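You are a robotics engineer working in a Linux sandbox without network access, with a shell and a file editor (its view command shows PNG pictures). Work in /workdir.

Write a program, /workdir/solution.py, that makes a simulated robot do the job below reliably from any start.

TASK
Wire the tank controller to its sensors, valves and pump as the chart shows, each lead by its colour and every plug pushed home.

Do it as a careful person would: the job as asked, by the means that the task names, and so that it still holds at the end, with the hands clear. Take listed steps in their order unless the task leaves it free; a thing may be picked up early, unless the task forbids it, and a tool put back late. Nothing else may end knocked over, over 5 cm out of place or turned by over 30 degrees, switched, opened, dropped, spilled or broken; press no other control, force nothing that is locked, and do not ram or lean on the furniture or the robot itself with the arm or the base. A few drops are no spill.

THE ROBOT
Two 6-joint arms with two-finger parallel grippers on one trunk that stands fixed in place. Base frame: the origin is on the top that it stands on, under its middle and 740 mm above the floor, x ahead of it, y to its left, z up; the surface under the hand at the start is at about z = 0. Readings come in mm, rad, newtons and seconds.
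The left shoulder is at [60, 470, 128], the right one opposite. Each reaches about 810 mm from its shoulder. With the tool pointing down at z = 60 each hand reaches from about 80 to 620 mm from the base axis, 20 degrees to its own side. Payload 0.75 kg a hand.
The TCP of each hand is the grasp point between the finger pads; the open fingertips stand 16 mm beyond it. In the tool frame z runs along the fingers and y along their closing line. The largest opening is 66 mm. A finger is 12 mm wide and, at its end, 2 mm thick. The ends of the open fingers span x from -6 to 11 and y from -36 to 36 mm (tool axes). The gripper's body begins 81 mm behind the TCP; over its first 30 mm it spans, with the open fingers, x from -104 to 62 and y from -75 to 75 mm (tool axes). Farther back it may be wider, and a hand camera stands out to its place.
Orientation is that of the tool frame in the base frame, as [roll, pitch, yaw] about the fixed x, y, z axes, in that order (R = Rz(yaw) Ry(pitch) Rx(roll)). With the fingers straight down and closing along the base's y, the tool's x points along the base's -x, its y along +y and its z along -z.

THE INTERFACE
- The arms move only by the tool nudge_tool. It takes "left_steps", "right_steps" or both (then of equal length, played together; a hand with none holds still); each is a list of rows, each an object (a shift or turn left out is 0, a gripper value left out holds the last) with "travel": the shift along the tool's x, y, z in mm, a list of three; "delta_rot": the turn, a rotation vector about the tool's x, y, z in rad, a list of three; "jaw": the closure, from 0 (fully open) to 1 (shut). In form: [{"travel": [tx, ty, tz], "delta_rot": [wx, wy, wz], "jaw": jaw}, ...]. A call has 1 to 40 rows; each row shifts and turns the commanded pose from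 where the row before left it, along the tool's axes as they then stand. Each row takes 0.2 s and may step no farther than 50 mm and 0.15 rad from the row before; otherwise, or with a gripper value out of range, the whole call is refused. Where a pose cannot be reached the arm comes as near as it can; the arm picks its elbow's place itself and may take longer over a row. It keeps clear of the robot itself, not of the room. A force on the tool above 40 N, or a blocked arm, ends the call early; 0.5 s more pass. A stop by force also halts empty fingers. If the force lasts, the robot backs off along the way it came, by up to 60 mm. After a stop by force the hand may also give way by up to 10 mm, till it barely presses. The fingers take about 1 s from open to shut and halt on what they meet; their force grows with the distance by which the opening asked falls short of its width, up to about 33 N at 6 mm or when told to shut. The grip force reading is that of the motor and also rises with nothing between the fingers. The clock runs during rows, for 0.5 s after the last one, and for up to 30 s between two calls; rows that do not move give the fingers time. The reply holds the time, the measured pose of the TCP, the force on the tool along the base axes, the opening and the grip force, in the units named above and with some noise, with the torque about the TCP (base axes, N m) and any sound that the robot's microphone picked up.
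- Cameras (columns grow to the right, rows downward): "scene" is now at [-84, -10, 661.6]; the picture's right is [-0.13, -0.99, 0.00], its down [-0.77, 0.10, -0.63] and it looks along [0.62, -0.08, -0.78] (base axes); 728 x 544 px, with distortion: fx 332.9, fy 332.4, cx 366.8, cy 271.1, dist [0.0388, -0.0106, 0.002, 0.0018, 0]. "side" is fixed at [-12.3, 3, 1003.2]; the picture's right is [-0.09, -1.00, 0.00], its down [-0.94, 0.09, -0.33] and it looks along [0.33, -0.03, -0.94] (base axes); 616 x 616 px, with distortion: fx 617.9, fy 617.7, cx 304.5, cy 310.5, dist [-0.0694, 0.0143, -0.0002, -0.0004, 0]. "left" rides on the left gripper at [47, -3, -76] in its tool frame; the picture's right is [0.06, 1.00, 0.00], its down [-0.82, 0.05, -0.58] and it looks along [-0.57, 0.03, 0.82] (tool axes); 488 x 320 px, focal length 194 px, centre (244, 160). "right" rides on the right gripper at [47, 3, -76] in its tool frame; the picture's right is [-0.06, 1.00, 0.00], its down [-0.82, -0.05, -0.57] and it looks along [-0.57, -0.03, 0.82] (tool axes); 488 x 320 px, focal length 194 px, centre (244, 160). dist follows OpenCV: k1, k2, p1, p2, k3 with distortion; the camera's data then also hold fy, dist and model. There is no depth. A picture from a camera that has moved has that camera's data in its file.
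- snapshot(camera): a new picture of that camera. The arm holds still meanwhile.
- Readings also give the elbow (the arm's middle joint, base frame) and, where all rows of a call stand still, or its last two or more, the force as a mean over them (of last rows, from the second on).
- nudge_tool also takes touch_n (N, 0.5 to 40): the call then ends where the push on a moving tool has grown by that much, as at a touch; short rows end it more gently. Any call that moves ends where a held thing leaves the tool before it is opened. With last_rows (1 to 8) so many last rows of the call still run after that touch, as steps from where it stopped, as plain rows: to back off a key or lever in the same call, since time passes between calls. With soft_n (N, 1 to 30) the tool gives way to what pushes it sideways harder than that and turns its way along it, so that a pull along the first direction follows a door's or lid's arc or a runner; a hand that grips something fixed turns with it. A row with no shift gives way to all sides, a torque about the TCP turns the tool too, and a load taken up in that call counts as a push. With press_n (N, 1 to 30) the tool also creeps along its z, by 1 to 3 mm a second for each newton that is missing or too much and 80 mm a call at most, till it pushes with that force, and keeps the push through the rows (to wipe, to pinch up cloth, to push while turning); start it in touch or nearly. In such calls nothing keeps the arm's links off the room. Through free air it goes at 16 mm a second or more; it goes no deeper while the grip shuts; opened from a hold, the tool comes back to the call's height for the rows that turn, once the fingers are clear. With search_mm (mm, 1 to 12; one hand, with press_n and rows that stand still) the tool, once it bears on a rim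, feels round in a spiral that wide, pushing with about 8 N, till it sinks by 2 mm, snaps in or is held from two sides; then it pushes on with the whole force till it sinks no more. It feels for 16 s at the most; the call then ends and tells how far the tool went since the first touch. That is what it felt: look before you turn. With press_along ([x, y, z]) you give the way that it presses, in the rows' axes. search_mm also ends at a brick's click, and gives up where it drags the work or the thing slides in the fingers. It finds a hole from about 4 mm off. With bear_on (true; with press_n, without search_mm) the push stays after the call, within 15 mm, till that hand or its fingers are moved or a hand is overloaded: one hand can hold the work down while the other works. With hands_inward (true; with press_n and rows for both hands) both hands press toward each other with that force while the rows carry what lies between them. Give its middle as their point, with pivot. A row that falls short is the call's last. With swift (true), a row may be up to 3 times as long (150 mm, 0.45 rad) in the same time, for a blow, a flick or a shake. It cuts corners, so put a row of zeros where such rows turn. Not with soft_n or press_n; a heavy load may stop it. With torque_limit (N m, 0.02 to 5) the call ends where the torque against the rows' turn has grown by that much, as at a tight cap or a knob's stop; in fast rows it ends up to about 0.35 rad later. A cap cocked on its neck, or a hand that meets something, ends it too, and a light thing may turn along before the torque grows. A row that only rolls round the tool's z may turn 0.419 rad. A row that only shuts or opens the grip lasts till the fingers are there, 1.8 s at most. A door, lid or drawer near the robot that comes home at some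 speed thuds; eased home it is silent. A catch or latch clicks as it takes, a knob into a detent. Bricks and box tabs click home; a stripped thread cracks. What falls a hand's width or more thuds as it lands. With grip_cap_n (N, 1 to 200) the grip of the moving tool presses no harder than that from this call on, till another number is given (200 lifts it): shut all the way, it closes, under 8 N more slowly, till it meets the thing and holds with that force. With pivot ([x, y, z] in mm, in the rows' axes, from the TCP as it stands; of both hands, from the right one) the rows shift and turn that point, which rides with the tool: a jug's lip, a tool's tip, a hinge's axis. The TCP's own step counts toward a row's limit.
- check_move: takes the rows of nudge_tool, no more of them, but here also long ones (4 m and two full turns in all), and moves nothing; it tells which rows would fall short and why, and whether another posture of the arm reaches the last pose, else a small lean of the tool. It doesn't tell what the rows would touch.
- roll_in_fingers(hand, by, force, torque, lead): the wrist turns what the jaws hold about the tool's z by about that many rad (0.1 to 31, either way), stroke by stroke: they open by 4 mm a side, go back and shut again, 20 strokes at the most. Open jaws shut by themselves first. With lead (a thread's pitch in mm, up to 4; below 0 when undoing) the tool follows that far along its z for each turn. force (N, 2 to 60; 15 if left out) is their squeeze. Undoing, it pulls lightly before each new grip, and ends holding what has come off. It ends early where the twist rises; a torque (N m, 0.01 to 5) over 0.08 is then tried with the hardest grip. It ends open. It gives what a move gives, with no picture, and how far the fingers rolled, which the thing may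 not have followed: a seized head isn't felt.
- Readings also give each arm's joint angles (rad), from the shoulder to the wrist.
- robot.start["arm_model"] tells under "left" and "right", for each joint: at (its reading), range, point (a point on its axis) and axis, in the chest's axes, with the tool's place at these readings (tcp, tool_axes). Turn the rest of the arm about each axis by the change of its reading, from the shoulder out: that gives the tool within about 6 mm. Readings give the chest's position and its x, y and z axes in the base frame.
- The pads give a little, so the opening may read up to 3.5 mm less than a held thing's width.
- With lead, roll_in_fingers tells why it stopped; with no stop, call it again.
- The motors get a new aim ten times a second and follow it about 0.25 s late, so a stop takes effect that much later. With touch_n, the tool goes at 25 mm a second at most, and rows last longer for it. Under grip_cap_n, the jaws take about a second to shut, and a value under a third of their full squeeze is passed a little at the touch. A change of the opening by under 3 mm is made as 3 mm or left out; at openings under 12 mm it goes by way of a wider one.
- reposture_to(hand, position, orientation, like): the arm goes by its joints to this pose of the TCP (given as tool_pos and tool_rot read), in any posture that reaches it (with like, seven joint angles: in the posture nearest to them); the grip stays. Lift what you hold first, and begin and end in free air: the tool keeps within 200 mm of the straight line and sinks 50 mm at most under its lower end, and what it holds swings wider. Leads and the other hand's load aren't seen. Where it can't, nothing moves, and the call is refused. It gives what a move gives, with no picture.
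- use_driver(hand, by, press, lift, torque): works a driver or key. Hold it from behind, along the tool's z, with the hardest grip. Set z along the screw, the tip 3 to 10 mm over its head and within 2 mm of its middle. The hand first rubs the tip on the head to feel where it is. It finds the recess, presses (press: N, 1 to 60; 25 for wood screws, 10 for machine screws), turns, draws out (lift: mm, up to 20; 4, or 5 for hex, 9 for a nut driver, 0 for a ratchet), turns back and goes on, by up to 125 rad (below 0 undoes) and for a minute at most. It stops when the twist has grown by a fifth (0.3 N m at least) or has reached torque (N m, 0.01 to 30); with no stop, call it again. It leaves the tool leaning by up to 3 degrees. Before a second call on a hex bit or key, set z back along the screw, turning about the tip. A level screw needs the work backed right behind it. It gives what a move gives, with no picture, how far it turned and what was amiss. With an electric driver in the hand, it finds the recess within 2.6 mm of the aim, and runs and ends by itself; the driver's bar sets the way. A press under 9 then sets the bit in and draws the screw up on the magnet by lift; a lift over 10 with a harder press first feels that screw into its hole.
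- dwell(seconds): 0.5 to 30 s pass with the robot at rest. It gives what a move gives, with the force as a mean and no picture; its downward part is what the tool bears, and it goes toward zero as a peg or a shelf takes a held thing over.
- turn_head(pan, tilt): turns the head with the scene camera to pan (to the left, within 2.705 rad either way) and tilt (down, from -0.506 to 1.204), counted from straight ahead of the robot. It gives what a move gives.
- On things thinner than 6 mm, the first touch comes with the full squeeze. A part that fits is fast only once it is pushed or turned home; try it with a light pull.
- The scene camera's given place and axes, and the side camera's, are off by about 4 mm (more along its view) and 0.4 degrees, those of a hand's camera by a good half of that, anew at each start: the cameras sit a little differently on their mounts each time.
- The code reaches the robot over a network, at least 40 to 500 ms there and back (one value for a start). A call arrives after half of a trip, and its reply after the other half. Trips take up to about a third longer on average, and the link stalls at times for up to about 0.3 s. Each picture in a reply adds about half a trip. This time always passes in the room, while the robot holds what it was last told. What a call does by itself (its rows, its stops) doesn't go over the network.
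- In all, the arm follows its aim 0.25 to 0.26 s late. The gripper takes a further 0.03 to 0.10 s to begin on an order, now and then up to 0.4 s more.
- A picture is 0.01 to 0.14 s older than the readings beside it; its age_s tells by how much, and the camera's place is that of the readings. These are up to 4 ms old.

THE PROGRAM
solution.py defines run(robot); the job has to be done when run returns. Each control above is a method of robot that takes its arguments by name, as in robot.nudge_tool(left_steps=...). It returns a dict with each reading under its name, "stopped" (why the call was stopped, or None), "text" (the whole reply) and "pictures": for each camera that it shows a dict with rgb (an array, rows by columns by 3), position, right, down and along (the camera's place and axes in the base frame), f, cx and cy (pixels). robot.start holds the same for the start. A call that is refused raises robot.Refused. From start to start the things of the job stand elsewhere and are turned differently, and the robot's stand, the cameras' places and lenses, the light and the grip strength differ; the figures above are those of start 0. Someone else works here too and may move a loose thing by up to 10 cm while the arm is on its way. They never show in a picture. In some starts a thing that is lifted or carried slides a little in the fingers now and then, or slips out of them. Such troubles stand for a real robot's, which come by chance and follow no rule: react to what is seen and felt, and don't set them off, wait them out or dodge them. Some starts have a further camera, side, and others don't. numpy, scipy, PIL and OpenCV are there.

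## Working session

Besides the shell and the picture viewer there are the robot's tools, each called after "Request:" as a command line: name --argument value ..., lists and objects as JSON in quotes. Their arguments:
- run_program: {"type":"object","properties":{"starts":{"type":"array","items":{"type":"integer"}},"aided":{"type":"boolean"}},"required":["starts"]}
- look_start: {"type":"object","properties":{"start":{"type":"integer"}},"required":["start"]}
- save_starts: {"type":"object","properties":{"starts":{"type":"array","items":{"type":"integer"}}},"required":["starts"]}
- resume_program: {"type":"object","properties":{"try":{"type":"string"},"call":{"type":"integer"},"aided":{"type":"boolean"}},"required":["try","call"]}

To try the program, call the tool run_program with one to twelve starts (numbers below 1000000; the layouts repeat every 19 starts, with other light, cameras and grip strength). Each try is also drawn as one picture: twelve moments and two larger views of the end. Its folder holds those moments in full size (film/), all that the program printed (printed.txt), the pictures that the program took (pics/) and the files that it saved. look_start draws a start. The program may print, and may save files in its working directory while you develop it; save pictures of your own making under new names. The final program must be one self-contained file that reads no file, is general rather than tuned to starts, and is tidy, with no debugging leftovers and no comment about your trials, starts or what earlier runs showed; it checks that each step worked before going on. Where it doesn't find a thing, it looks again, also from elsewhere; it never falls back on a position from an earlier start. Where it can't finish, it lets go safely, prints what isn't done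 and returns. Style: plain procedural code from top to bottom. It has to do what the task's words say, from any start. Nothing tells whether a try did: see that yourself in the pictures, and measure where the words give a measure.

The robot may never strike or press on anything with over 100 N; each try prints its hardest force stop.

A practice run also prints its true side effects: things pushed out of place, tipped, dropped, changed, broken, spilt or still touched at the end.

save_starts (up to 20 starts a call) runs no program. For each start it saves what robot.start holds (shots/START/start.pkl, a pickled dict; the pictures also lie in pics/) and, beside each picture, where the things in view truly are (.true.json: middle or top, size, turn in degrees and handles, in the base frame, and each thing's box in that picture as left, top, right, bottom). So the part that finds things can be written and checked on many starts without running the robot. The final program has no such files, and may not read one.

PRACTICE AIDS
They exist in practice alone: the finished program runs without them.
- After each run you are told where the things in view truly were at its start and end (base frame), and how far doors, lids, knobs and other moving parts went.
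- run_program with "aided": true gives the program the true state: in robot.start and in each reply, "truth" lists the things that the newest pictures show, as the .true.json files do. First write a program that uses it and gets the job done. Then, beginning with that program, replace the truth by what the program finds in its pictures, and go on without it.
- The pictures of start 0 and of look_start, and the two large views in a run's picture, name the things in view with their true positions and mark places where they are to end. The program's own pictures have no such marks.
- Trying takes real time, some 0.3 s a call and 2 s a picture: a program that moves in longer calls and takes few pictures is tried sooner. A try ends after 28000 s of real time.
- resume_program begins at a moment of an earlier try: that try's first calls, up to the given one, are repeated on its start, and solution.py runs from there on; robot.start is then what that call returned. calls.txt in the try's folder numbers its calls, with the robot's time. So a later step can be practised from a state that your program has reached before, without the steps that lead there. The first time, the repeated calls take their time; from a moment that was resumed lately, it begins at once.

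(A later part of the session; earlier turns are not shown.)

View /workdir/v/scene0.png

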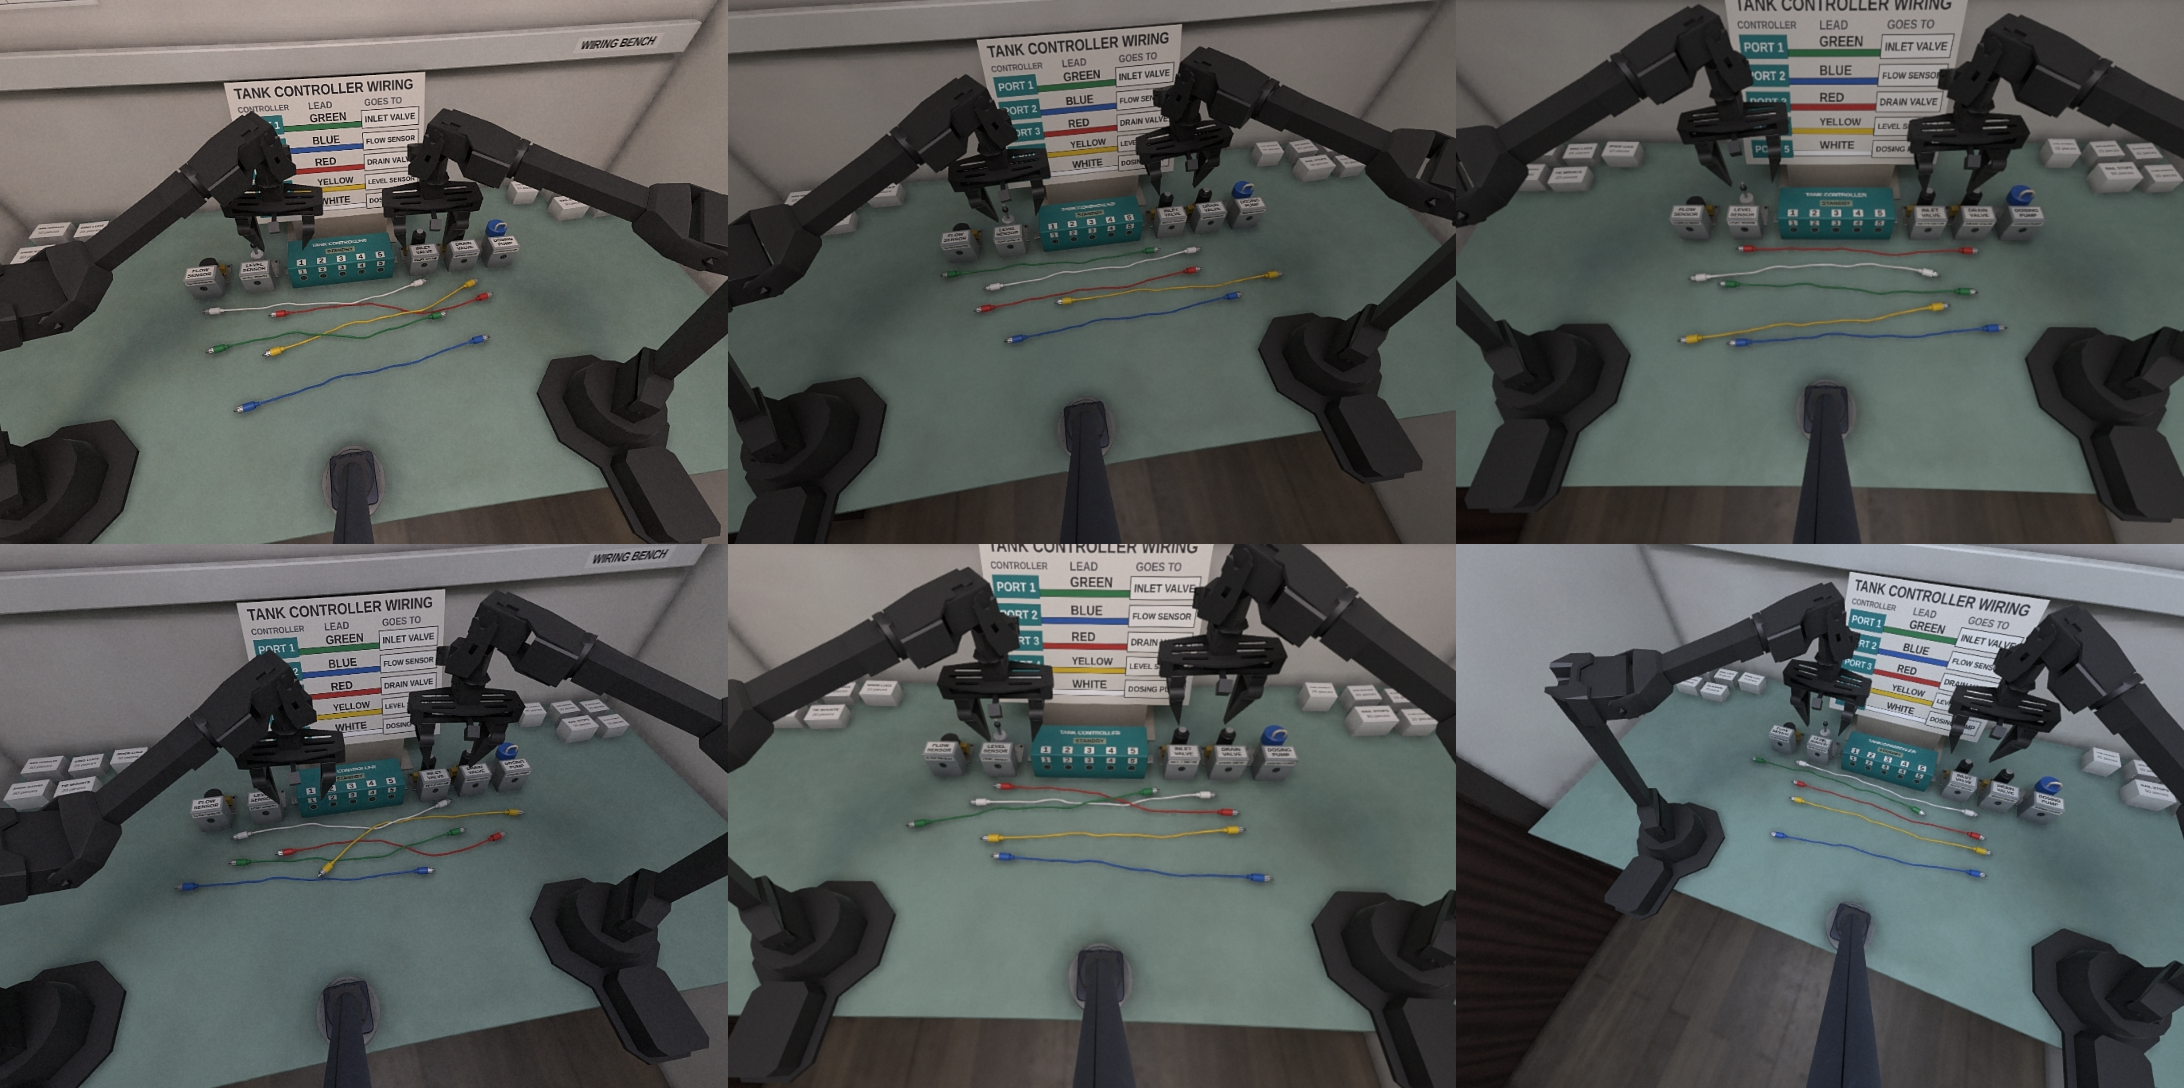

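View /workdir/v/z.png

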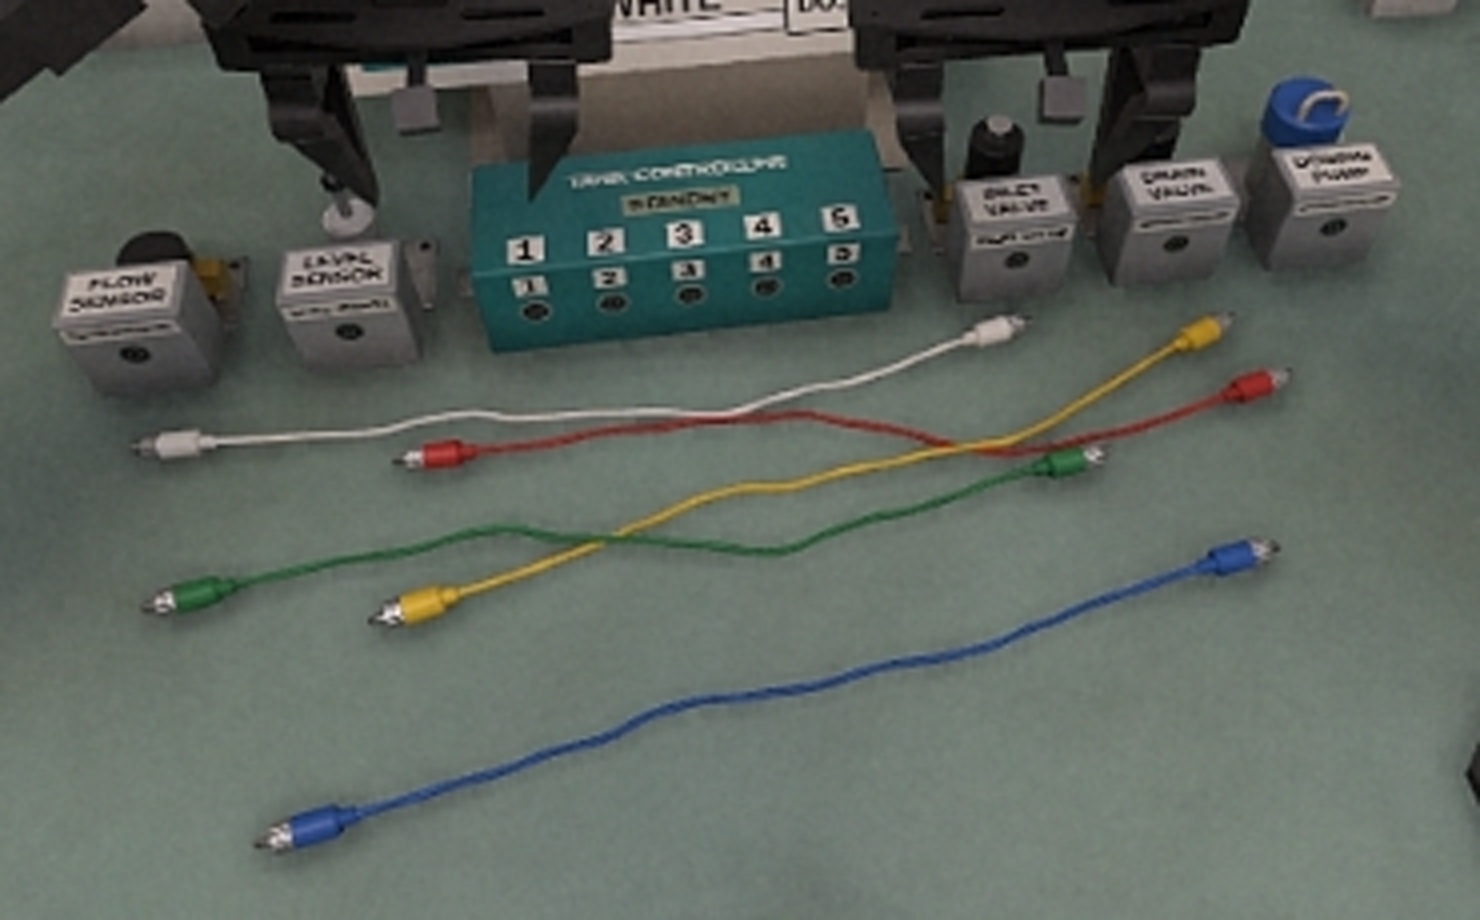

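View /workdir/v/scene1.png

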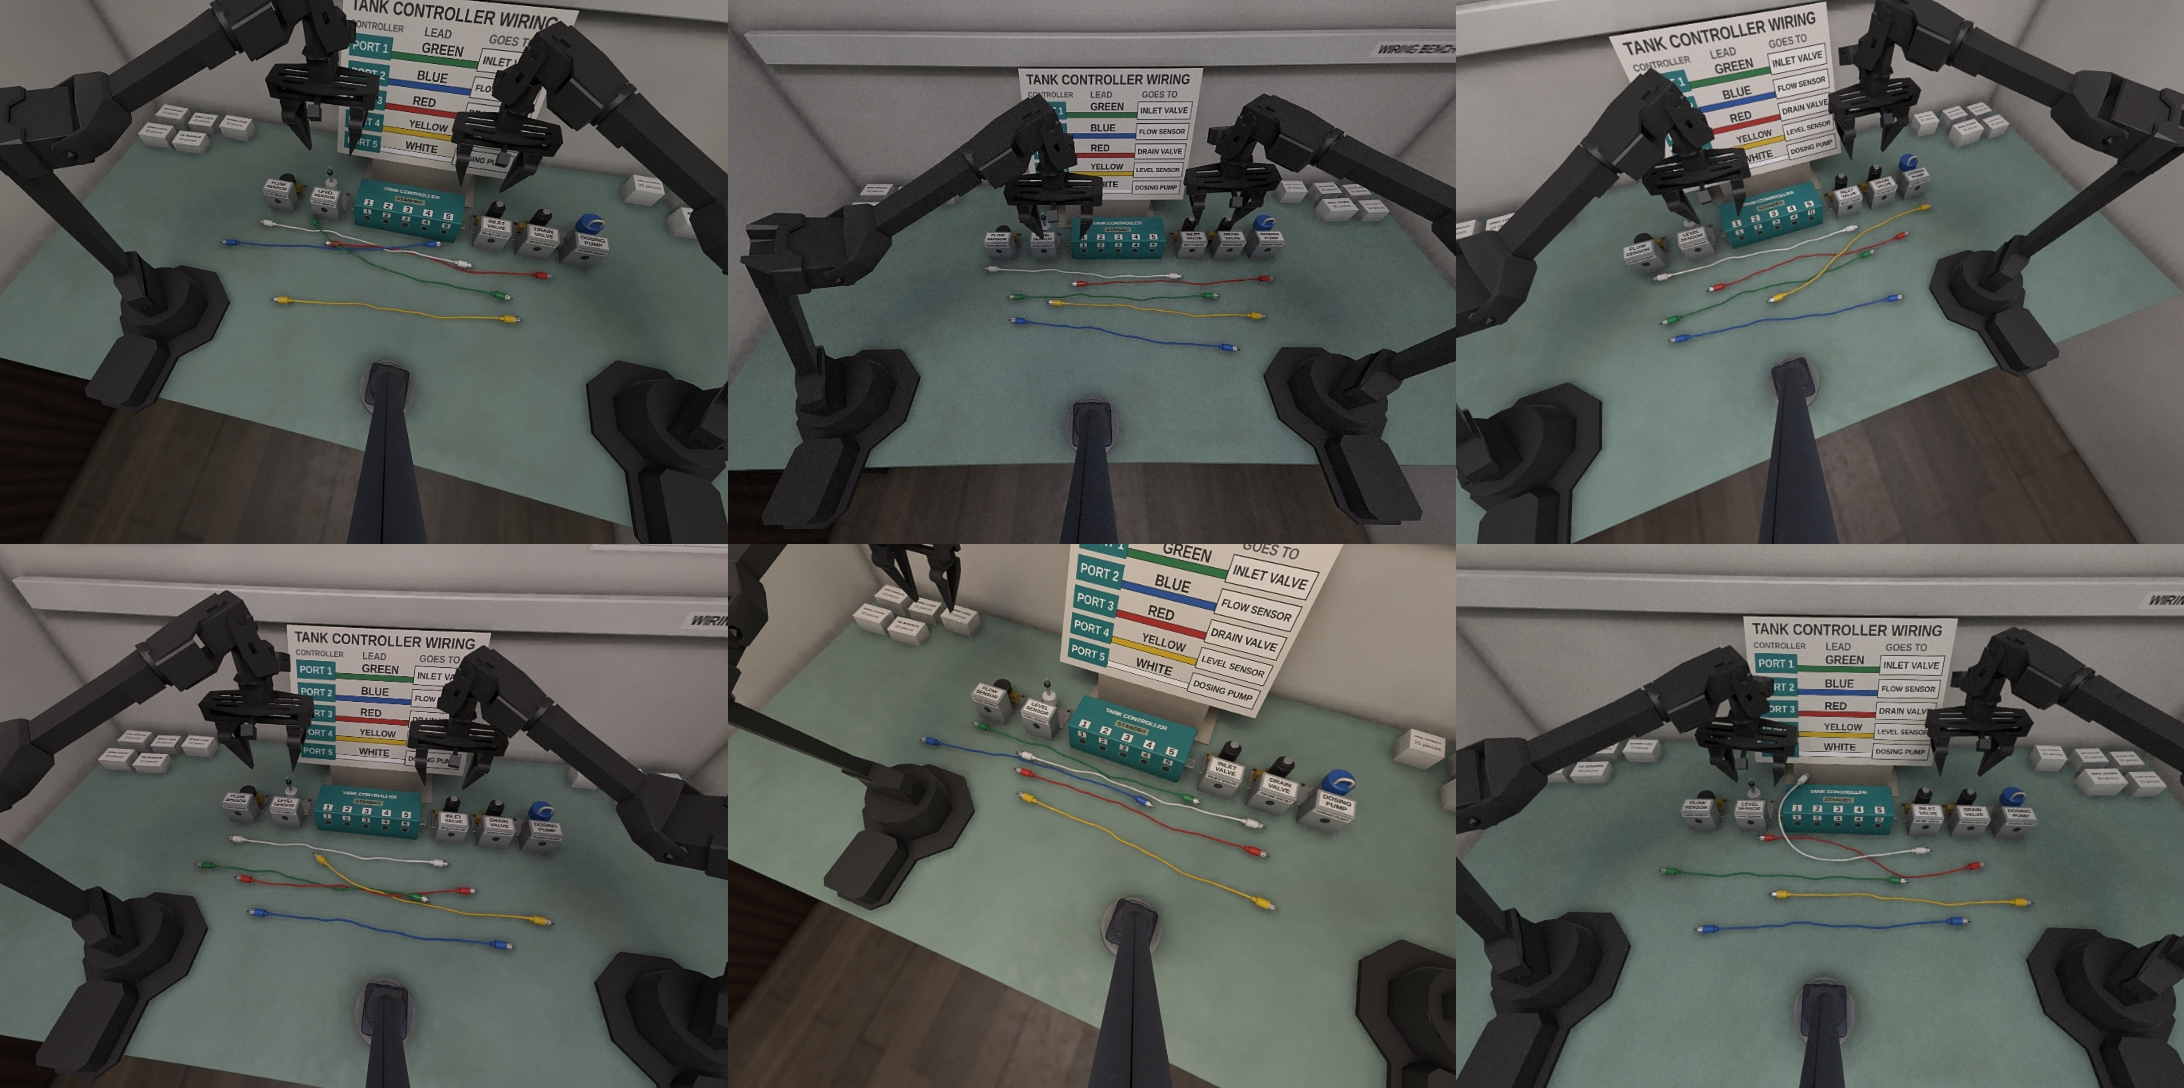

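View /workdir/v/scene2.png

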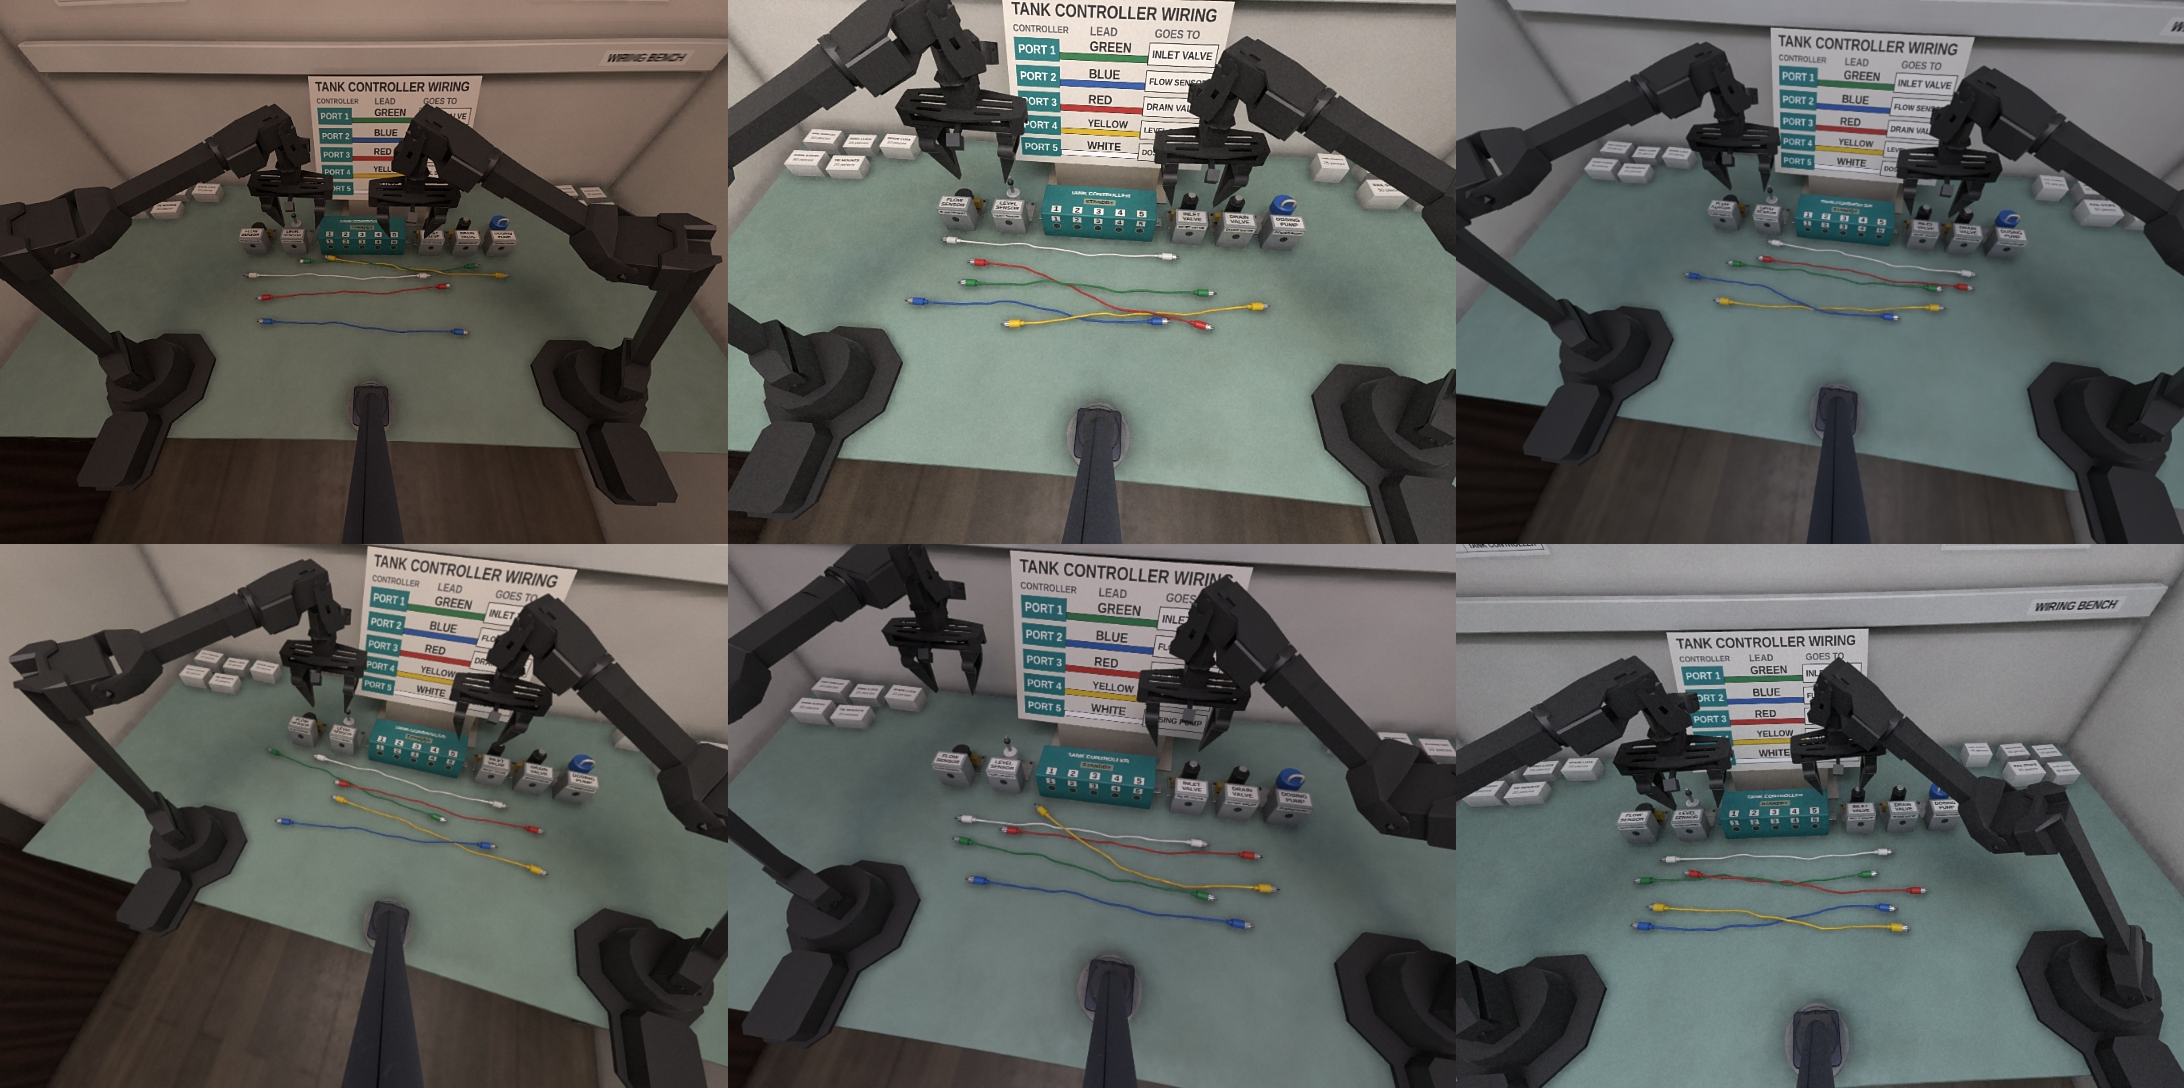

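```bash
cd /workdir; python3 -c "
import json,pickle,numpy as np
for s in range(19):
    d=pickle.load(open(f'shots/{s}/start.pkl','rb'))
    t=json.load(open(f'shots/{s}/pics/000_scene.true.json'))['things']
    print(s,list(d['pictures']),d['pictures']['scene']['position'],d['pictures']['scene']['f'],d['head pan, tilt'],d['left_tool_pos'],d['right_tool_pos'], d['pictures']['left']['f'], d['chest position'])
    print('   ',[(x['name'].split()[0][0]+x['name'].split()[1][0],)+tuple(int(v) for v in x['centre']) for x in t if 'lead' not in x['name']], [x['yaw'] for x in t if 'chart' in x['name']])
"
```

```text
0 ['scene', 'right', 'left', 'side'] [-84.  -10.  661.6] 332.9 [-0.133, 0.894] [342.6, 81.1, 242.1] [311.0, -165.6, 243.2] 193.5 [-0.1, -0.0, 128.0]
    [('bp', 149, 188, 7), ('bp', 226, -299, 7), ('yp', 255, 143, 7), ('yp', 375, -331, 7), ('gp', 278, 261, 7), ('gp', 296, -226, 7), ('rp', 348, 136, 7), ('rp', 333, -349, 7), ('wp', 377, 284, 7), ('wp', 393, -206, 7), ('wc', 634, -30, 187)] [-90.0]
1 ['scene', 'right', 'left', 'side'] [-89.6 -10.  654.7] 326.1 [-0.141, 0.986] [341.3, 89.4, 242.0] [353.5, -220.7, 243.3] 193.5 [0.2, -0.1, 128.2]
    [('bp', 194, 127, 7), ('bp', 227, -366, 7), ('yp', 269, 16, 7), ('yp', 268, -478, 7), ('gp', 383, 280, 7), ('gp', 381, -214, 7), ('rp', 277, 195, 7), ('rp', 308, -297, 7), ('wp', 331, 177, 7), ('wp', 367, -315, 7), ('wc', 635, -90, 187)] [-90.0]
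2 ['scene', 'right', 'left', 'side'] [-92.1   0.7 651.1] 346.5 [0.01, 1.038] [330.5, 123.6, 242.8] [303.3, -180.6, 243.8] 193.5 [0.1, -0.1, 127.9]
    [('bp', 125, 167, 7), ('bp', 159, -325, 7), ('yp', 131, 261, 7), ('yp', 203, -227, 7), ('gp', 252, 206, 7), ('gp', 237, -287, 7), ('rp', 341, 180, 7), ('rp', 338, -314, 7), ('wp', 266, 270, 7), ('wp', 280, -219, 7), ('wc', 584, -30, 187)] [-90.0]
3 ['scene', 'right', 'left', 'side'] [-86.4 -12.7 659. ] 341.6 [-0.171, 0.929] [286.8, 29.3, 241.7] [283.8, -211.2, 286.6] 193.5 [0.1, -0.1, 127.9]
    [('bp', 282, 295, 7), ('bp', 233, -196, 7), ('yp', 271, 12, 7), ('yp', 348, -450, 7), ('gp', 320, 193, 7), ('gp', 318, -296, 7), ('rp', 329, 95, 7), ('rp', 290, -382, 7), ('wp', 390, 193, 7), ('wp', 403, -291, 7), ('wc', 630, -100, 187)] [-90.0]
4 ['scene', 'right', 'left', 'side'] [-89.7   1.9 653.6] 364.3 [0.026, 1.0] [320.3, 147.1, 243.2] [322.6, -143.1, 283.0] 193.5 [-0.0, -0.0, 128.1]
    [('bp', 218, 195, 7), ('bp', 185, -297, 7), ('yp', 258, 223, 7), ('yp', 288, -269, 7), ('gp', 290, 381, 7), ('gp', 382, -103, 8), ('rp', 390, 220, 7), ('rp', 331, -266, 7), ('wp', 346, 265, 7), ('wp', 375, -226, 7), ('wc', 633, 23, 187)] [-91.0]
5 ['scene', 'right', 'left', 'side'] [-97.   23.2 650.3] 274.3 [0.353, 1.049] [311.1, 167.0, 266.3] [334.3, -114.8, 268.6] 193.5 [-0.0, -0.1, 128.1]
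    [('bp', 154, 240, 7), ('bp', 223, -248, 7), ('yp', 271, 236, 7), ('yp', 286, -257, 7), ('gp', 365, 404, 7), ('gp', 349, -88, 7), ('rp', 325, 252, 7), ('rp', 324, -241, 7), ('wp', 398, 274, 7), ('wp', 389, -220, 7), ('wc', 631, 30, 187)] [-90.0]
6 ['scene', 'right', 'left', 'side'] [-95.9  14.6 648.9] 315.1 [0.223, 1.07] [308.7, 171.9, 296.1] [340.8, -90.4, 242.5] 193.5 [0.1, 0.0, 128.0]
    [('bp', 246, 434, 7), ('bp', 354, -47, 7), ('yp', 132, 260, 7), ('yp', 201, -229, 7), ('gp', 354, 258, 9), ('gp', 251, -209, 7), ('rp', 300, 192, 7), ('rp', 324, -298, 7), ('wp', 322, 370, 7), ('wp', 313, -123, 7), ('wc', 584, 20, 187)] [-90.0]
7 ['scene', 'right', 'left', 'side'] [-86.9  -0.8 657.1] 296.1 [-0.01, 0.955] [282.2, 58.5, 266.1] [336.3, -246.4, 244.0] 193.5 [0.1, 0.1, 127.9]
    [('bp', 230, 178, 7), ('bp', 161, -310, 7), ('yp', 278, 92, 7), ('yp', 241, -400, 7), ('gp', 296, 193, 7), ('gp', 298, -301, 7), ('rp', 335, 35, 7), ('rp', 350, -458, 7), ('wp', 384, 272, 7), ('wp', 358, -221, 7), ('wc', 634, -44, 187)] [-90.0]
8 ['scene', 'right', 'left', 'side'] [-98.  -22.5 649.2] 296.4 [-0.347, 1.068] [285.6, 35.8, 241.9] [323.5, -264.8, 268.1] 193.5 [0.0, -0.1, 127.9]
    [('bp', 176, 210, 7), ('bp', 104, -278, 7), ('yp', 197, -14, 7), ('yp', 324, -482, 7), ('gp', 225, 223, 7), ('gp', 238, -269, 7), ('rp', 272, 113, 7), ('rp', 260, -377, 7), ('wp', 345, 234, 7), ('wp', 326, -260, 7), ('wc', 583, -83, 187)] [-89.0]
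9 ['scene', 'right', 'left', 'side'] [-83.9  10.3 661.7] 317.9 [0.134, 0.892] [284.5, 209.7, 309.9] [345.5, -70.7, 242.0] 193.5 [0.0, 0.0, 128.1]
    [('bp', 145, 279, 7), ('bp', 143, -215, 7), ('yp', 287, 178, 8), ('yp', 202, -297, 8), ('gp', 238, 437, 8), ('gp', 219, -54, 8), ('rp', 215, 335, 8), ('rp', 248, -155, 8), ('wp', 316, 394, 7), ('wp', 309, -99, 7), ('wc', 585, 70, 187)] [-90.0]
10 ['scene', 'right', 'left', 'side'] [-102.4   23.2  645.7] 352.4 [0.384, 1.122] [331.9, 487.1, 276.7] [395.2, -469.4, 203.3] 193.5 [0.1, 0.1, 128.0]
    [('bp', 215, 547, 7), ('bp', 249, 56, 7), ('yp', 168, 285, 7), ('yp', 134, -208, 7), ('gp', 295, 462, 7), ('gp', 290, -31, 7), ('rp', 221, 317, 7), ('rp', 227, -176, 7), ('wp', 261, 333, 7), ('wp', 283, -160, 7), ('rs', 490, -536, 23)] []
11 ['scene', 'right', 'left', 'side'] [-84.5   2.3 660.1] 336.0 [0.031, 0.913] [325.1, 136.4, 242.2] [354.0, -220.6, 243.4] 193.5 [-0.1, -0.1, 128.2]
    [('bp', 135, 233, 7), ('bp', 167, -260, 7), ('yp', 211, 99, 7), ('yp', 212, -395, 7), ('gp', 257, 344, 7), ('gp', 250, -150, 7), ('rp', 350, 144, 7), ('rp', 293, -325, 7), ('wp', 469, 63, 85), ('wp', 327, -214, 7), ('wc', 584, -30, 187)] [-90.0]
12 ['scene', 'right', 'left', 'side'] [-88.3   1.4 655.3] 272.7 [0.019, 0.977] [319.3, 149.8, 243.3] [280.0, -68.7, 263.9] 193.5 [0.0, -0.1, 128.1]
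    [('bp', 197, 272, 7), ('bp', 177, -221, 7), ('yp', 403, 125, 8), ('yp', 347, -364, 8), ('gp', 390, 198, 8), ('gp', 380, -291, 8), ('rp', 266, 292, 7), ('rp', 309, -200, 7), ('wp', 338, 344, 7), ('wp', 343, -149, 8), ('wc', 633, -47, 187)] [-90.0]
13 ['scene', 'right', 'left', 'side'] [-90.2   5.  653.3] 360.3 [0.072, 1.005] [298.0, 191.1, 303.8] [329.8, -125.4, 242.6] 193.5 [0.2, 0.2, 127.9]
    [('bp', 227, 385, 7), ('bp', 220, -106, 7), ('yp', 192, 182, 7), ('yp', 270, -306, 7), ('gp', 278, 291, 7), ('gp', 292, -202, 7), ('rp', 330, 286, 7), ('rp', 217, -190, 7), ('wp', 385, 363, 7), ('wp', 378, -131, 7), ('wc', 635, 20, 187)] [-90.0]
14 ['scene', 'right', 'left', 'side'] [-90.2   9.5 653.8] 303.7 [0.136, 0.998] [353.5, 222.4, 243.2] [329.2, -125.5, 242.7] 193.5 [-0.0, 0.0, 128.1]
    [('bp', 262, 386, 7), ('bp', 216, -100, 7), ('yp', 204, 289, 7), ('yp', 253, -202, 7), ('gp', 311, 292, 7), ('gp', 304, -201, 7), ('rp', 335, 221, 7), ('rp', 318, -273, 7), ('wp', 389, 208, 7), ('wp', 358, -285, 7), ('wc', 635, 20, 187)] [-90.0]
15 ['scene', 'right', 'left', 'side'] [-96.2  17.6 649.4] 293.7 [0.271, 1.065] [353.9, 221.4, 242.9] [342.4, -83.8, 242.2] 193.5 [0.2, -0.1, 128.0]
    [('bp', 172, 303, 7), ('bp', 240, -186, 8), ('yp', 271, 193, 7), ('yp', 209, -297, 7), ('gp', 373, 422, 7), ('gp', 284, -64, 7), ('rp', 319, 202, 8), ('rp', 313, -292, 7), ('wp', 388, 287, 7), ('wp', 362, -206, 7), ('wc', 634, 20, 187)] [-90.0]
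16 ['scene', 'right', 'left', 'side'] [-89.9  10.1 654.3] 352.7 [0.143, 0.993] [421.9, 340.7, 244.0] [348.0, -58.9, 242.1] 193.5 [-0.1, -0.1, 128.1]
    [('bp', 153, 275, 7), ('bp', 142, -219, 7), ('yp', 331, 190, 7), ('yp', 218, -272, 7), ('gp', 233, 334, 7), ('gp', 185, -157, 7), ('rp', 271, 244, 7), ('rp', 285, -250, 7), ('wp', 285, 346, 7), ('wp', 297, -148, 7), ('wc', 582, 61, 187)] [-91.0]
17 ['scene', 'right', 'left', 'side'] [-81.5  -3.4 664.2] 341.2 [-0.044, 0.859] [300.7, 185.8, 271.4] [348.7, -54.6, 241.5] 193.5 [-0.1, -0.1, 127.9]
    [('bp', 211, 339, 7), ('bp', 223, -152, 7), ('yp', 249, 319, 7), ('yp', 181, -169, 7), ('gp', 314, 364, 7), ('gp', 304, -126, 7), ('rp', 325, 264, 7), ('rp', 259, -224, 7), ('wp', 366, 323, 7), ('wp', 360, -171, 7), ('wc', 635, 70, 187)] [-90.0]
18 ['scene', 'right', 'left', 'side'] [-86.7  16.4 651.4] 350.0 [0.22, 0.972] [316.1, 156.1, 242.9] [338.6, -97.5, 242.3] 193.5 [0.1, -0.1, 128.0]
    [('bp', 259, 366, 7), ('bp', 230, -126, 7), ('yp', 195, 207, 7), ('yp', 291, -276, 7), ('gp', 326, 296, 7), ('gp', 292, -196, 7), ('rp', 349, 199, 7), ('rp', 334, -293, 7), ('wp', 352, 367, 7), ('wp', 357, -126, 7), ('wc', 635, 20, 187)] [-90.0]
```

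```bash
cd /workdir; cat > solution.py <<'E'
import numpy as np, pickle, os, time
from scipy.spatial.transform import Rotation as Rot
LOG=[]
def pose(r,h): return np.array(r[h+'_tool_pos'],float), Rot.from_euler('xyz',r[h+'_tool_rot']).as_matrix()
def down(yaw,pitch=0):
    return Rot.from_euler('z',yaw).as_matrix()@Rot.from_euler('y',pitch).as_matrix()@np.diag([-1.,1,-1])
def rows(p0,R0,p1,R1,step=30,rs=0.12,jaw=None):
    w=Rot.from_matrix(R0.T@R1).as_rotvec()
    n=int(max(1,np.ceil(np.linalg.norm(p1-p0)/step),np.ceil(np.linalg.norm(w)/rs)))
    out=[];R=R0
    for i in range(n):
        d={'travel':list(R.T@(p1-p0)/n),'delta_rot':list(w/n)}
        if jaw is not None: d['jaw']=jaw
        out.append(d); R=R@Rot.from_rotvec(w/n).as_matrix()
    return out
def run(robot):
    print(os.getcwd(), os.listdir('.'), os.path.exists('/workdir/shots'), dir(robot))
    r=robot.start
    cmd={h:pose(r,h) for h in('left','right')}
    def go(h,p,R,**k):
        p=np.array(p,float)
        t=time.time()
        r=robot.nudge_tool(**{h+'_steps':rows(*cmd[h],p,R)},**k)
        cmd[h]=(p,R)
        q,Q=pose(r,h)
        print('go',h,p,'err',(q-p).round(1),np.degrees(Rot.from_matrix(Q@R.T).as_rotvec()).round(2),r['stopped'],list(r['pictures']),r['time_s'],r[h+'_force'],round(time.time()-t,2))
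        LOG.append(r)
        return r
    def snap(c):
        t=time.time()
        r=robot.snapshot(camera=c); LOG.append(r); print('snap',c,time.time()-t,list(r)); return r
    print(r['truth'])
    r=go('right',[300,-400,243],down(0))
    print(r['text'])
    r=go('left',[300,400,243],down(0))
    r=snap('scene'); print(r['text'])
    go('left',[380,284,120],down(np.pi/2)); snap('left')
    go('left',[380,284,60],down(np.pi/2)); snap('left')
    go('left',[380,284,35],down(np.pi/2)); snap('left')
    go('left',[380,284,120],down(np.pi/2))
    go('left',[370,100,120],down(0)); snap('left')
    go('left',[370,30,60],down(0)); snap('left')
    go('left',[400,30,50],down(0)); snap('left'); snap('scene'); snap('side')
    go('left',[400,170,50],down(0)); snap('left')
    go('left',[400,280,50],down(0)); snap('left')
    go('right',[370,-230,120],down(0)); snap('right')
    go('right',[400,-230,50],down(0)); snap('right')
    go('right',[400,-400,50],down(0)); r=snap('right')
    print(r['truth'])
    pickle.dump(LOG,open('log.pkl','wb'))
E
```

```text
(no output)
```

Request:
run_program --starts '[0]' --aided true

```text
start 0: the program ran to its end; ended at 37 s after 28 calls; force stops 2, the hardest at 54 N; side effects: none; picture: runs/002_start0/film.png
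truly, at the start (base frame, mm): blue lead middle [187.0, -55.0, 3.0]; blue plug middle [149.0, 188.0, 7.0], turned -178.0 degrees; blue plug middle [226.0, -299.0, 7.0], turned -177.0 degrees; yellow lead middle [309.0, -96.0, 4.0]; yellow plug middle [255.0, 143.0, 7.0], turned -173.0 degrees; yellow plug middle [375.0, -331.0, 7.0], turned -173.0 degrees; green lead middle [283.0, 17.0, 4.0]; green plug middle [278.0, 261.0, 7.0], turned -176.0 degrees; green plug middle [296.0, -226.0, 7.0], turned -174.0 degrees; red lead middle [335.0, -108.0, 3.0]; red plug middle [348.0, 136.0, 7.0], turned 170.0 degrees; red plug middle [333.0, -349.0, 7.0], turned -171.0 degrees; white lead middle [372.0, 38.0, 3.0]; white plug middle [377.0, 284.0, 7.0], turned 169.0 degrees; white plug middle [393.0, -206.0, 7.0], turned -176.0 degrees; wiring chart middle [634.0, -30.0, 187.0], turned -90.0 degrees
truly, at the end (base frame, mm): blue lead middle [187.0, -55.0, 3.0]; blue plug middle [149.0, 188.0, 7.0], turned -178.0 degrees; blue plug middle [226.0, -299.0, 7.0], turned -177.0 degrees; yellow lead middle [309.0, -96.0, 4.0]; yellow plug middle [255.0, 143.0, 7.0], turned -173.0 degrees; yellow plug middle [375.0, -331.0, 7.0], turned -173.0 degrees; green lead middle [283.0, 17.0, 4.0]; green plug middle [278.0, 261.0, 7.0], turned -176.0 degrees; green plug middle [296.0, -226.0, 7.0], turned -174.0 degrees; red lead middle [335.0, -108.0, 3.0]; red plug middle [348.0, 136.0, 7.0], turned 170.0 degrees; red plug middle [333.0, -349.0, 7.0], turned -171.0 degrees; white lead middle [372.0, 38.0, 3.0]; white plug middle [377.0, 284.0, 7.0], turned 169.0 degrees; white plug middle [393.0, -206.0, 7.0], turned -176.0 degrees; panel grommets carton middle [675.0, -587.0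, 23.0], turned -92.0 degrees
0.2  7.8 -3.3] [0.66 1.09 0.89] None [] 35.9 [4.3, 2.4, 0.2] 2.46
snap right 1.039858341217041 ['stopped', 'text', 'taken', 'truth', 'pictures']
[{'name': 'blue lead', 'centre': [187.0, -55.0, 3.0], 'corners': [[222.0, -277.0, 7.0], [152.0, 167.0, 7.0], [152.0, 167.0, 7.0], [222.0, -277.0, 7.0]], 'top_z': 7.0}, {'name': 'blue plug', 'centre': [149.0, 188.0, 7.0], 'size': [15.0, 15.0, 48.0], 'yaw': -178.0, 'tilt': 90, 'foot_top_z': [0.0, 15.0]}, {'name': 'blue plug', 'centre': [226.0, -299.0, 7.0], 'size': [15.0, 15.0, 48.0], 'yaw': -177.0, 'tilt': 90, 'foot_top_z': [0.0, 15.0]}, {'name': 'yellow lead', 'centre': [309.0, -96.0, 4.0], 'corners': [[367.0, -311.0, 7.0], [260.0, 122.0, 7.0], [260.0, 122.0, 7.0], [367.0, -311.0, 7.0]], 'top_z': 7.0}, {'name': 'yellow plug', 'centre': [255.0, 143.0, 7.0], 'size': [15.0, 15.0, 48.0], 'yaw': -173.0, 'tilt': 90, 'foot_top_z': [0.0, 15.0]}, {'name': 'yellow plug', 'centre': [375.0, -331.0, 7.0], 'size': [15.0, 15.0, 48.0], 'yaw': -173.0, 'tilt': 90, 'foot_top_z': [0.0, 15.0]}, {'name': 'green lead', 'centre': [283.0, 17.0, 4.0], 'corners': [[293.0, -205.0, 7.0], [282.0, 240.0, 7.0], [282.0, 240.0, 7.0], [293.0, -205.0, 7.0]], 'top_z': 7.0}, {'name': 'green plug', 'centre': [278.0, 261.0, 7.0], 'size': [15.0, 15.0, 48.0], 'yaw': -176.0, 'tilt': 90, 'foot_top_z': [0.0, 15.0]}, {'name': 'green plug', 'centre': [296.0, -226.0, 7.0], 'size': [15.0, 15.0, 48.0], 'yaw': -174.0, 'tilt': 90, 'foot_top_z': [0.0, 15.0]}, {'name': 'red lead', 'centre': [335.0, -108.0, 3.0], 'corners': [[348.0, 114.0, 7.0], [348.0, 114.0, 7.0], [328.0, -328.0, 7.0], [328.0, -328.0, 7.0]], 'top_z': 7.0}, {'name': 'red plug', 'centre': [348.0, 136.0, 7.0], 'size': [15.0, 15.0, 48.0], 'yaw': 170.0, 'tilt': 90, 'foot_top_z': [0.0, 15.0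]}, {'name': 'red plug', 'centre': [333.0, -349.0, 7.0], 'size': [15.0, 15.0, 48.0], 'yaw': -171.0, 'tilt': 90, 'foot_top_z': [0.0, 15.0]}, {'name': 'white lead', 'centre': [372.0, 38.0, 3.0], 'corners': [[388.0, -185.0, 7.0], [376.0, 263.0, 7.0], [376.0, 263.0, 7.0], [388.0, -185.0, 7.0]], 'top_z': 7.0}, {'name': 'white plug', 'centre': [377.0, 284.0, 7.0], 'size': [15.0, 15.0, 48.0], 'yaw': 169.0, 'tilt': 90, 'foot_top_z': [0.0, 15.0]}, {'name': 'white plug', 'centre': [393.0, -206.0, 7.0], 'size': [15.0, 15.0, 48.0], 'yaw': -176.0, 'tilt': 90, 'foot_top_z': [0.0, 15.0]}, {'name': 'panel grommets carton', 'centre': [675.0, -587.0, 23.0], 'size': [64.0, 52.0, 46.0], 'yaw': -92.0, 'tilt': 0, 'foot_top_z': [0.0, 46.0]}]
```

```bash
cd /workdir; ls -R runs/002_start0; cut -c1-400 runs/002_start0/printed.txt; cat runs/002_start0/calls.txt | cut -c1-200
```

```text
runs/002_start0:
calls.txt
film
film.png
log.pkl
pics
printed.txt
solution.py

runs/002_start0/film:
00_0s.png
01_5s.png
02_5s.png
03_6s.png
04_12s.png
05_19s.png
06_19s.png
07_24s.png
08_29s.png
09_36s.png
10_36s.png
11_37s.png

runs/002_start0/pics:
000_left.json
000_left.png
000_right.json
000_right.png
000_scene.json
000_scene.png
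000_side.json
000_side.png
004_scene.json
004_scene.png
006_left.json
006_left.png
009_left.json
009_left.png
011_left.json
011_left.png
015_left.json
015_left.png
017_left.json
017_left.png
019_left.json
019_left.png
020_scene.json
020_scene.png
021_side.json
021_side.png
023_left.json
023_left.png
025_left.json
025_left.png
028_right.json
028_right.png
030_right.json
030_right.png
033_right.json
033_right.png
/workdir/runs/002_start0 ['.link', 'solution.py', 'printed.txt', 'pics'] True ['Refused', '__class__', '__delattr__', '__dict__', '__dir__', '__doc__', '__eq__', '__firstlineno__', '__format__', '__ge__', '__getattr__', '__getattribute__', '__getstate__', '__gt__', '__hash__', '__init__', '__init_subclass__', '__le__', '__lt__', '__module__', '__ne__', '__new__', '__reduce__', '__reduce_ex__', '__
[{'name': 'blue lead', 'centre': [187.0, -55.0, 3.0], 'corners': [[222.0, -277.0, 7.0], [152.0, 167.0, 7.0], [152.0, 167.0, 7.0], [222.0, -277.0, 7.0]], 'top_z': 7.0}, {'name': 'blue plug', 'centre': [149.0, 188.0, 7.0], 'size': [15.0, 15.0, 48.0], 'yaw': -178.0, 'tilt': 90, 'foot_top_z': [0.0, 15.0]}, {'name': 'blue plug', 'centre': [226.0, -299.0, 7.0], 'size': [15.0, 15.0, 48.0], 'yaw': -177.0,
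go right [ 300. -400.  243.] err [ 1.5  0.5 -0.1] [ 0.49  0.11 -0.09] None [] 2.3 [3.6, 0.6, 1.8] 1.97
time_s: 2.3
left_tool_pos: [342.7, 81.1, 242.0]
left_tool_rot: [3.13, -0.011, 3.135]
left_force: [0.1, -1.1, 0.9]
left_ft_torque: [0.09, 0.06, 0.01]
left_grip_width: 66.0
left_gripper_force: 0.0
left_joint angles: [0.942, 0.492, 0.0, 0.817, 0.002, 1.848, 0.934]
left_elbow: [173.9, 313.1, 364.0]
right_tool_pos: [301.5, -399.5, 242.9]
right_tool_rot: [3.133, -0.002, 3.14]
right_force: [3.6, 0.6, 1.8]
right_ft_torque: [-0.01, -0.19, -0.05]
right_grip_width: 66.0
right_gripper_force: 0.1
right_joint angles: [0.278, -0.354, 0.0, 1.883, 0.009, 1.613, 0.279]
right_elbow: [12.9, -482.9, 430.1]
right joints allow a turn about the tool's z of: [2.793, -3.316]
chest position: [-0.1, -0.0, 128.0]
chest axes: [[1.0, 0.0, 0.0], [0.0, 1.0, 0.0], [0.0, 0.0, 1.0]]
head pan, tilt: [-0.133, 0.894]
go left [300. 400. 243.] err [ 0.5  1.5 -0.8] [-0.61 -0.    0.03] None [] 5.4 [4.0, -1.2, 2.3] 2.55
snap scene 1.4210693836212158 ['stopped', 'text', 'taken', 'truth', 'pictures']
taken
go left [380. 284. 120.] err [-3.1  2.8  0.6] [-0.4   0.61 -0.19] None [] 9.6 [-4.5, 2.5, -0.4] 3.9
snap left 0.9134337902069092 ['stopped', 'text', 'taken', 'truth', 'pictures']
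go left [380. 284.  60.] err [ 1.  -1.1 23.9] [-0.92 -0.32 -0.01] stopped in row 2 (left hand): the force on the tool passed its limit at 40 N (the readings are from after the stop); the commanded pose is now the measured one [] 11.6 [-2.0, 1.2, -0.9] 2.25
snap left 1.013141393661499 ['stopped', 'text', 'taken', 'truth', 'pictures']
go left [380. 284.  35.] err [ 1.7 -2.3 47.9] [-1.47 -1.03  1.72] stopped in row 1 (left hand): the force on the tool passed its limit at 54 N (the readings are from after the stop); the commanded pose is now the measured one [] 13.4 [-0.7, 0.1, -2.2] 2.09
snap left 0.7870156764984131 ['stopped', 'text', 'taken', 'truth', 'pictures']
go left [380. 284. 120.] err [ 0.   0.3 38.2] [-1.09 -0.22  1.19] None [] 15.4 [0.1, -1.3, -2.7] 2.07
go left [370. 100. 120.] err [ 6.2  1.3 51.5] [-1.16 -1.28  1.97] None [] 19.0 [-3.8, 6.6, -1.4] 4.78
snap left 1.3255841732025146 ['stopped', 'text', 'taken', 'truth', 'pictures']
go left [370.  30.  60.] err [10.1  1.3 52.1] [-1.16 -1.22  1.45] None [] 21.2 [-4.8, 7.6, -1.2] 2.5
snap left 0.8649585247039795 ['stopped', 'text', 'taken', 'truth', 'pictures']
go left [400.  30.  50.] err [ 9.7  1.7 54.3] [-1.1  -1.22  1.86] None [] 22.9 [-5.9, 8.6, -1.2] 1.57
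snap left 0.8826253414154053 ['stopped', 'text', 'taken', 'truth', 'pictures']
snap scene 1.6751041412353516 ['stopped', 'text', 'taken', 'truth', 'pictures']
snap side 1.6659278869628906 ['stopped', 'text', 'taken', 'truth', 'pictures']
go left [400. 170.  50.] err [ 7.5 -2.4 44.2] [-0.48 -0.52  1.92] None [] 26.2 [4.8, -5.8, 0.1] 2.84
snap left 0.8629238605499268 ['stopped', 'text', 'taken', 'truth', 'pictures']
go left [400. 280.  50.] err [ 2.9 -2.  44.6] [-1.   -0.42  1.92] None [] 28.4 [5.1, -3.0, -0.8] 2.15
snap left 0.8065564632415771 ['stopped', 'text', 'taken', 'truth', 'pictures']
go right [ 370. -230.  120.] err [-0.5 -2.6  0.5] [ 0.21  0.63 -0.02] None [] 31.4 [-3.2, -2.8, 0.1] 3.21
snap right 0.7320783138275146 ['stopped', 'text', 'taken', 'truth', 'pictures']
go right [ 400. -230.   50.] err [1.6 0.6 3.5] [ 0.44  0.17 -0.09] None [] 33.3 [-1.5, -1.0, 1.8] 1.72
snap right 0.6720106601715088 ['stopped', 'text', 'taken', 'truth', 'pictures']
go right [ 400. -400.   50.] err [-0.2  7.8 -3.3] [0.66 1.09 0.89] None [] 35.9 [4.3, 2.4, 0.2] 2.46
snap right 1.039858341217041 ['stopped', 'text', 'taken', 'truth', 'pictures']
[{'name': 'blue lead', 'centre': [187.0, -55.0, 3.0], 'corners': [[222.0, -277.0, 7.0], [152.0, 167.0, 7.0], [152.0, 167.0, 7.0], [222.0, -277.0, 7.0]], 'top_z': 7.0}, {'name': 'blue plug', 'centre': [149.0, 188.0, 7.0], 'size': [15.0, 15.0, 48.0], 'yaw': -178.0, 'tilt': 90, 'foot_top_z': [0.0, 15.0]}, {'name': 'blue plug', 'centre': [226.0, -299.0, 7.0], 'size': [15.0, 15.0, 48.0], 'yaw': -177.0,
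1 2.3 s nudge_tool
2 5.4 s nudge_tool
3 5.7 s snapshot
4 9.6 s nudge_tool
5 9.9 s snapshot
6 11.6 s nudge_tool
7 11.9 s snapshot
8 13.4 s nudge_tool
9 13.8 s snapshot
10 15.4 s nudge_tool
11 19.0 s nudge_tool
12 19.4 s snapshot
13 21.2 s nudge_tool
14 21.5 s snapshot
15 22.9 s nudge_tool
16 23.2 s snapshot
17 23.7 s snapshot
18 24.2 s snapshot
19 26.2 s nudge_tool
20 26.6 s snapshot
21 28.4 s nudge_tool
22 28.8 s snapshot
23 31.4 s nudge_tool
24 31.7 s snapshot
25 33.3 s nudge_tool
26 33.7 s snapshot
27 35.9 s nudge_tool
28 36.2 s snapshot
```

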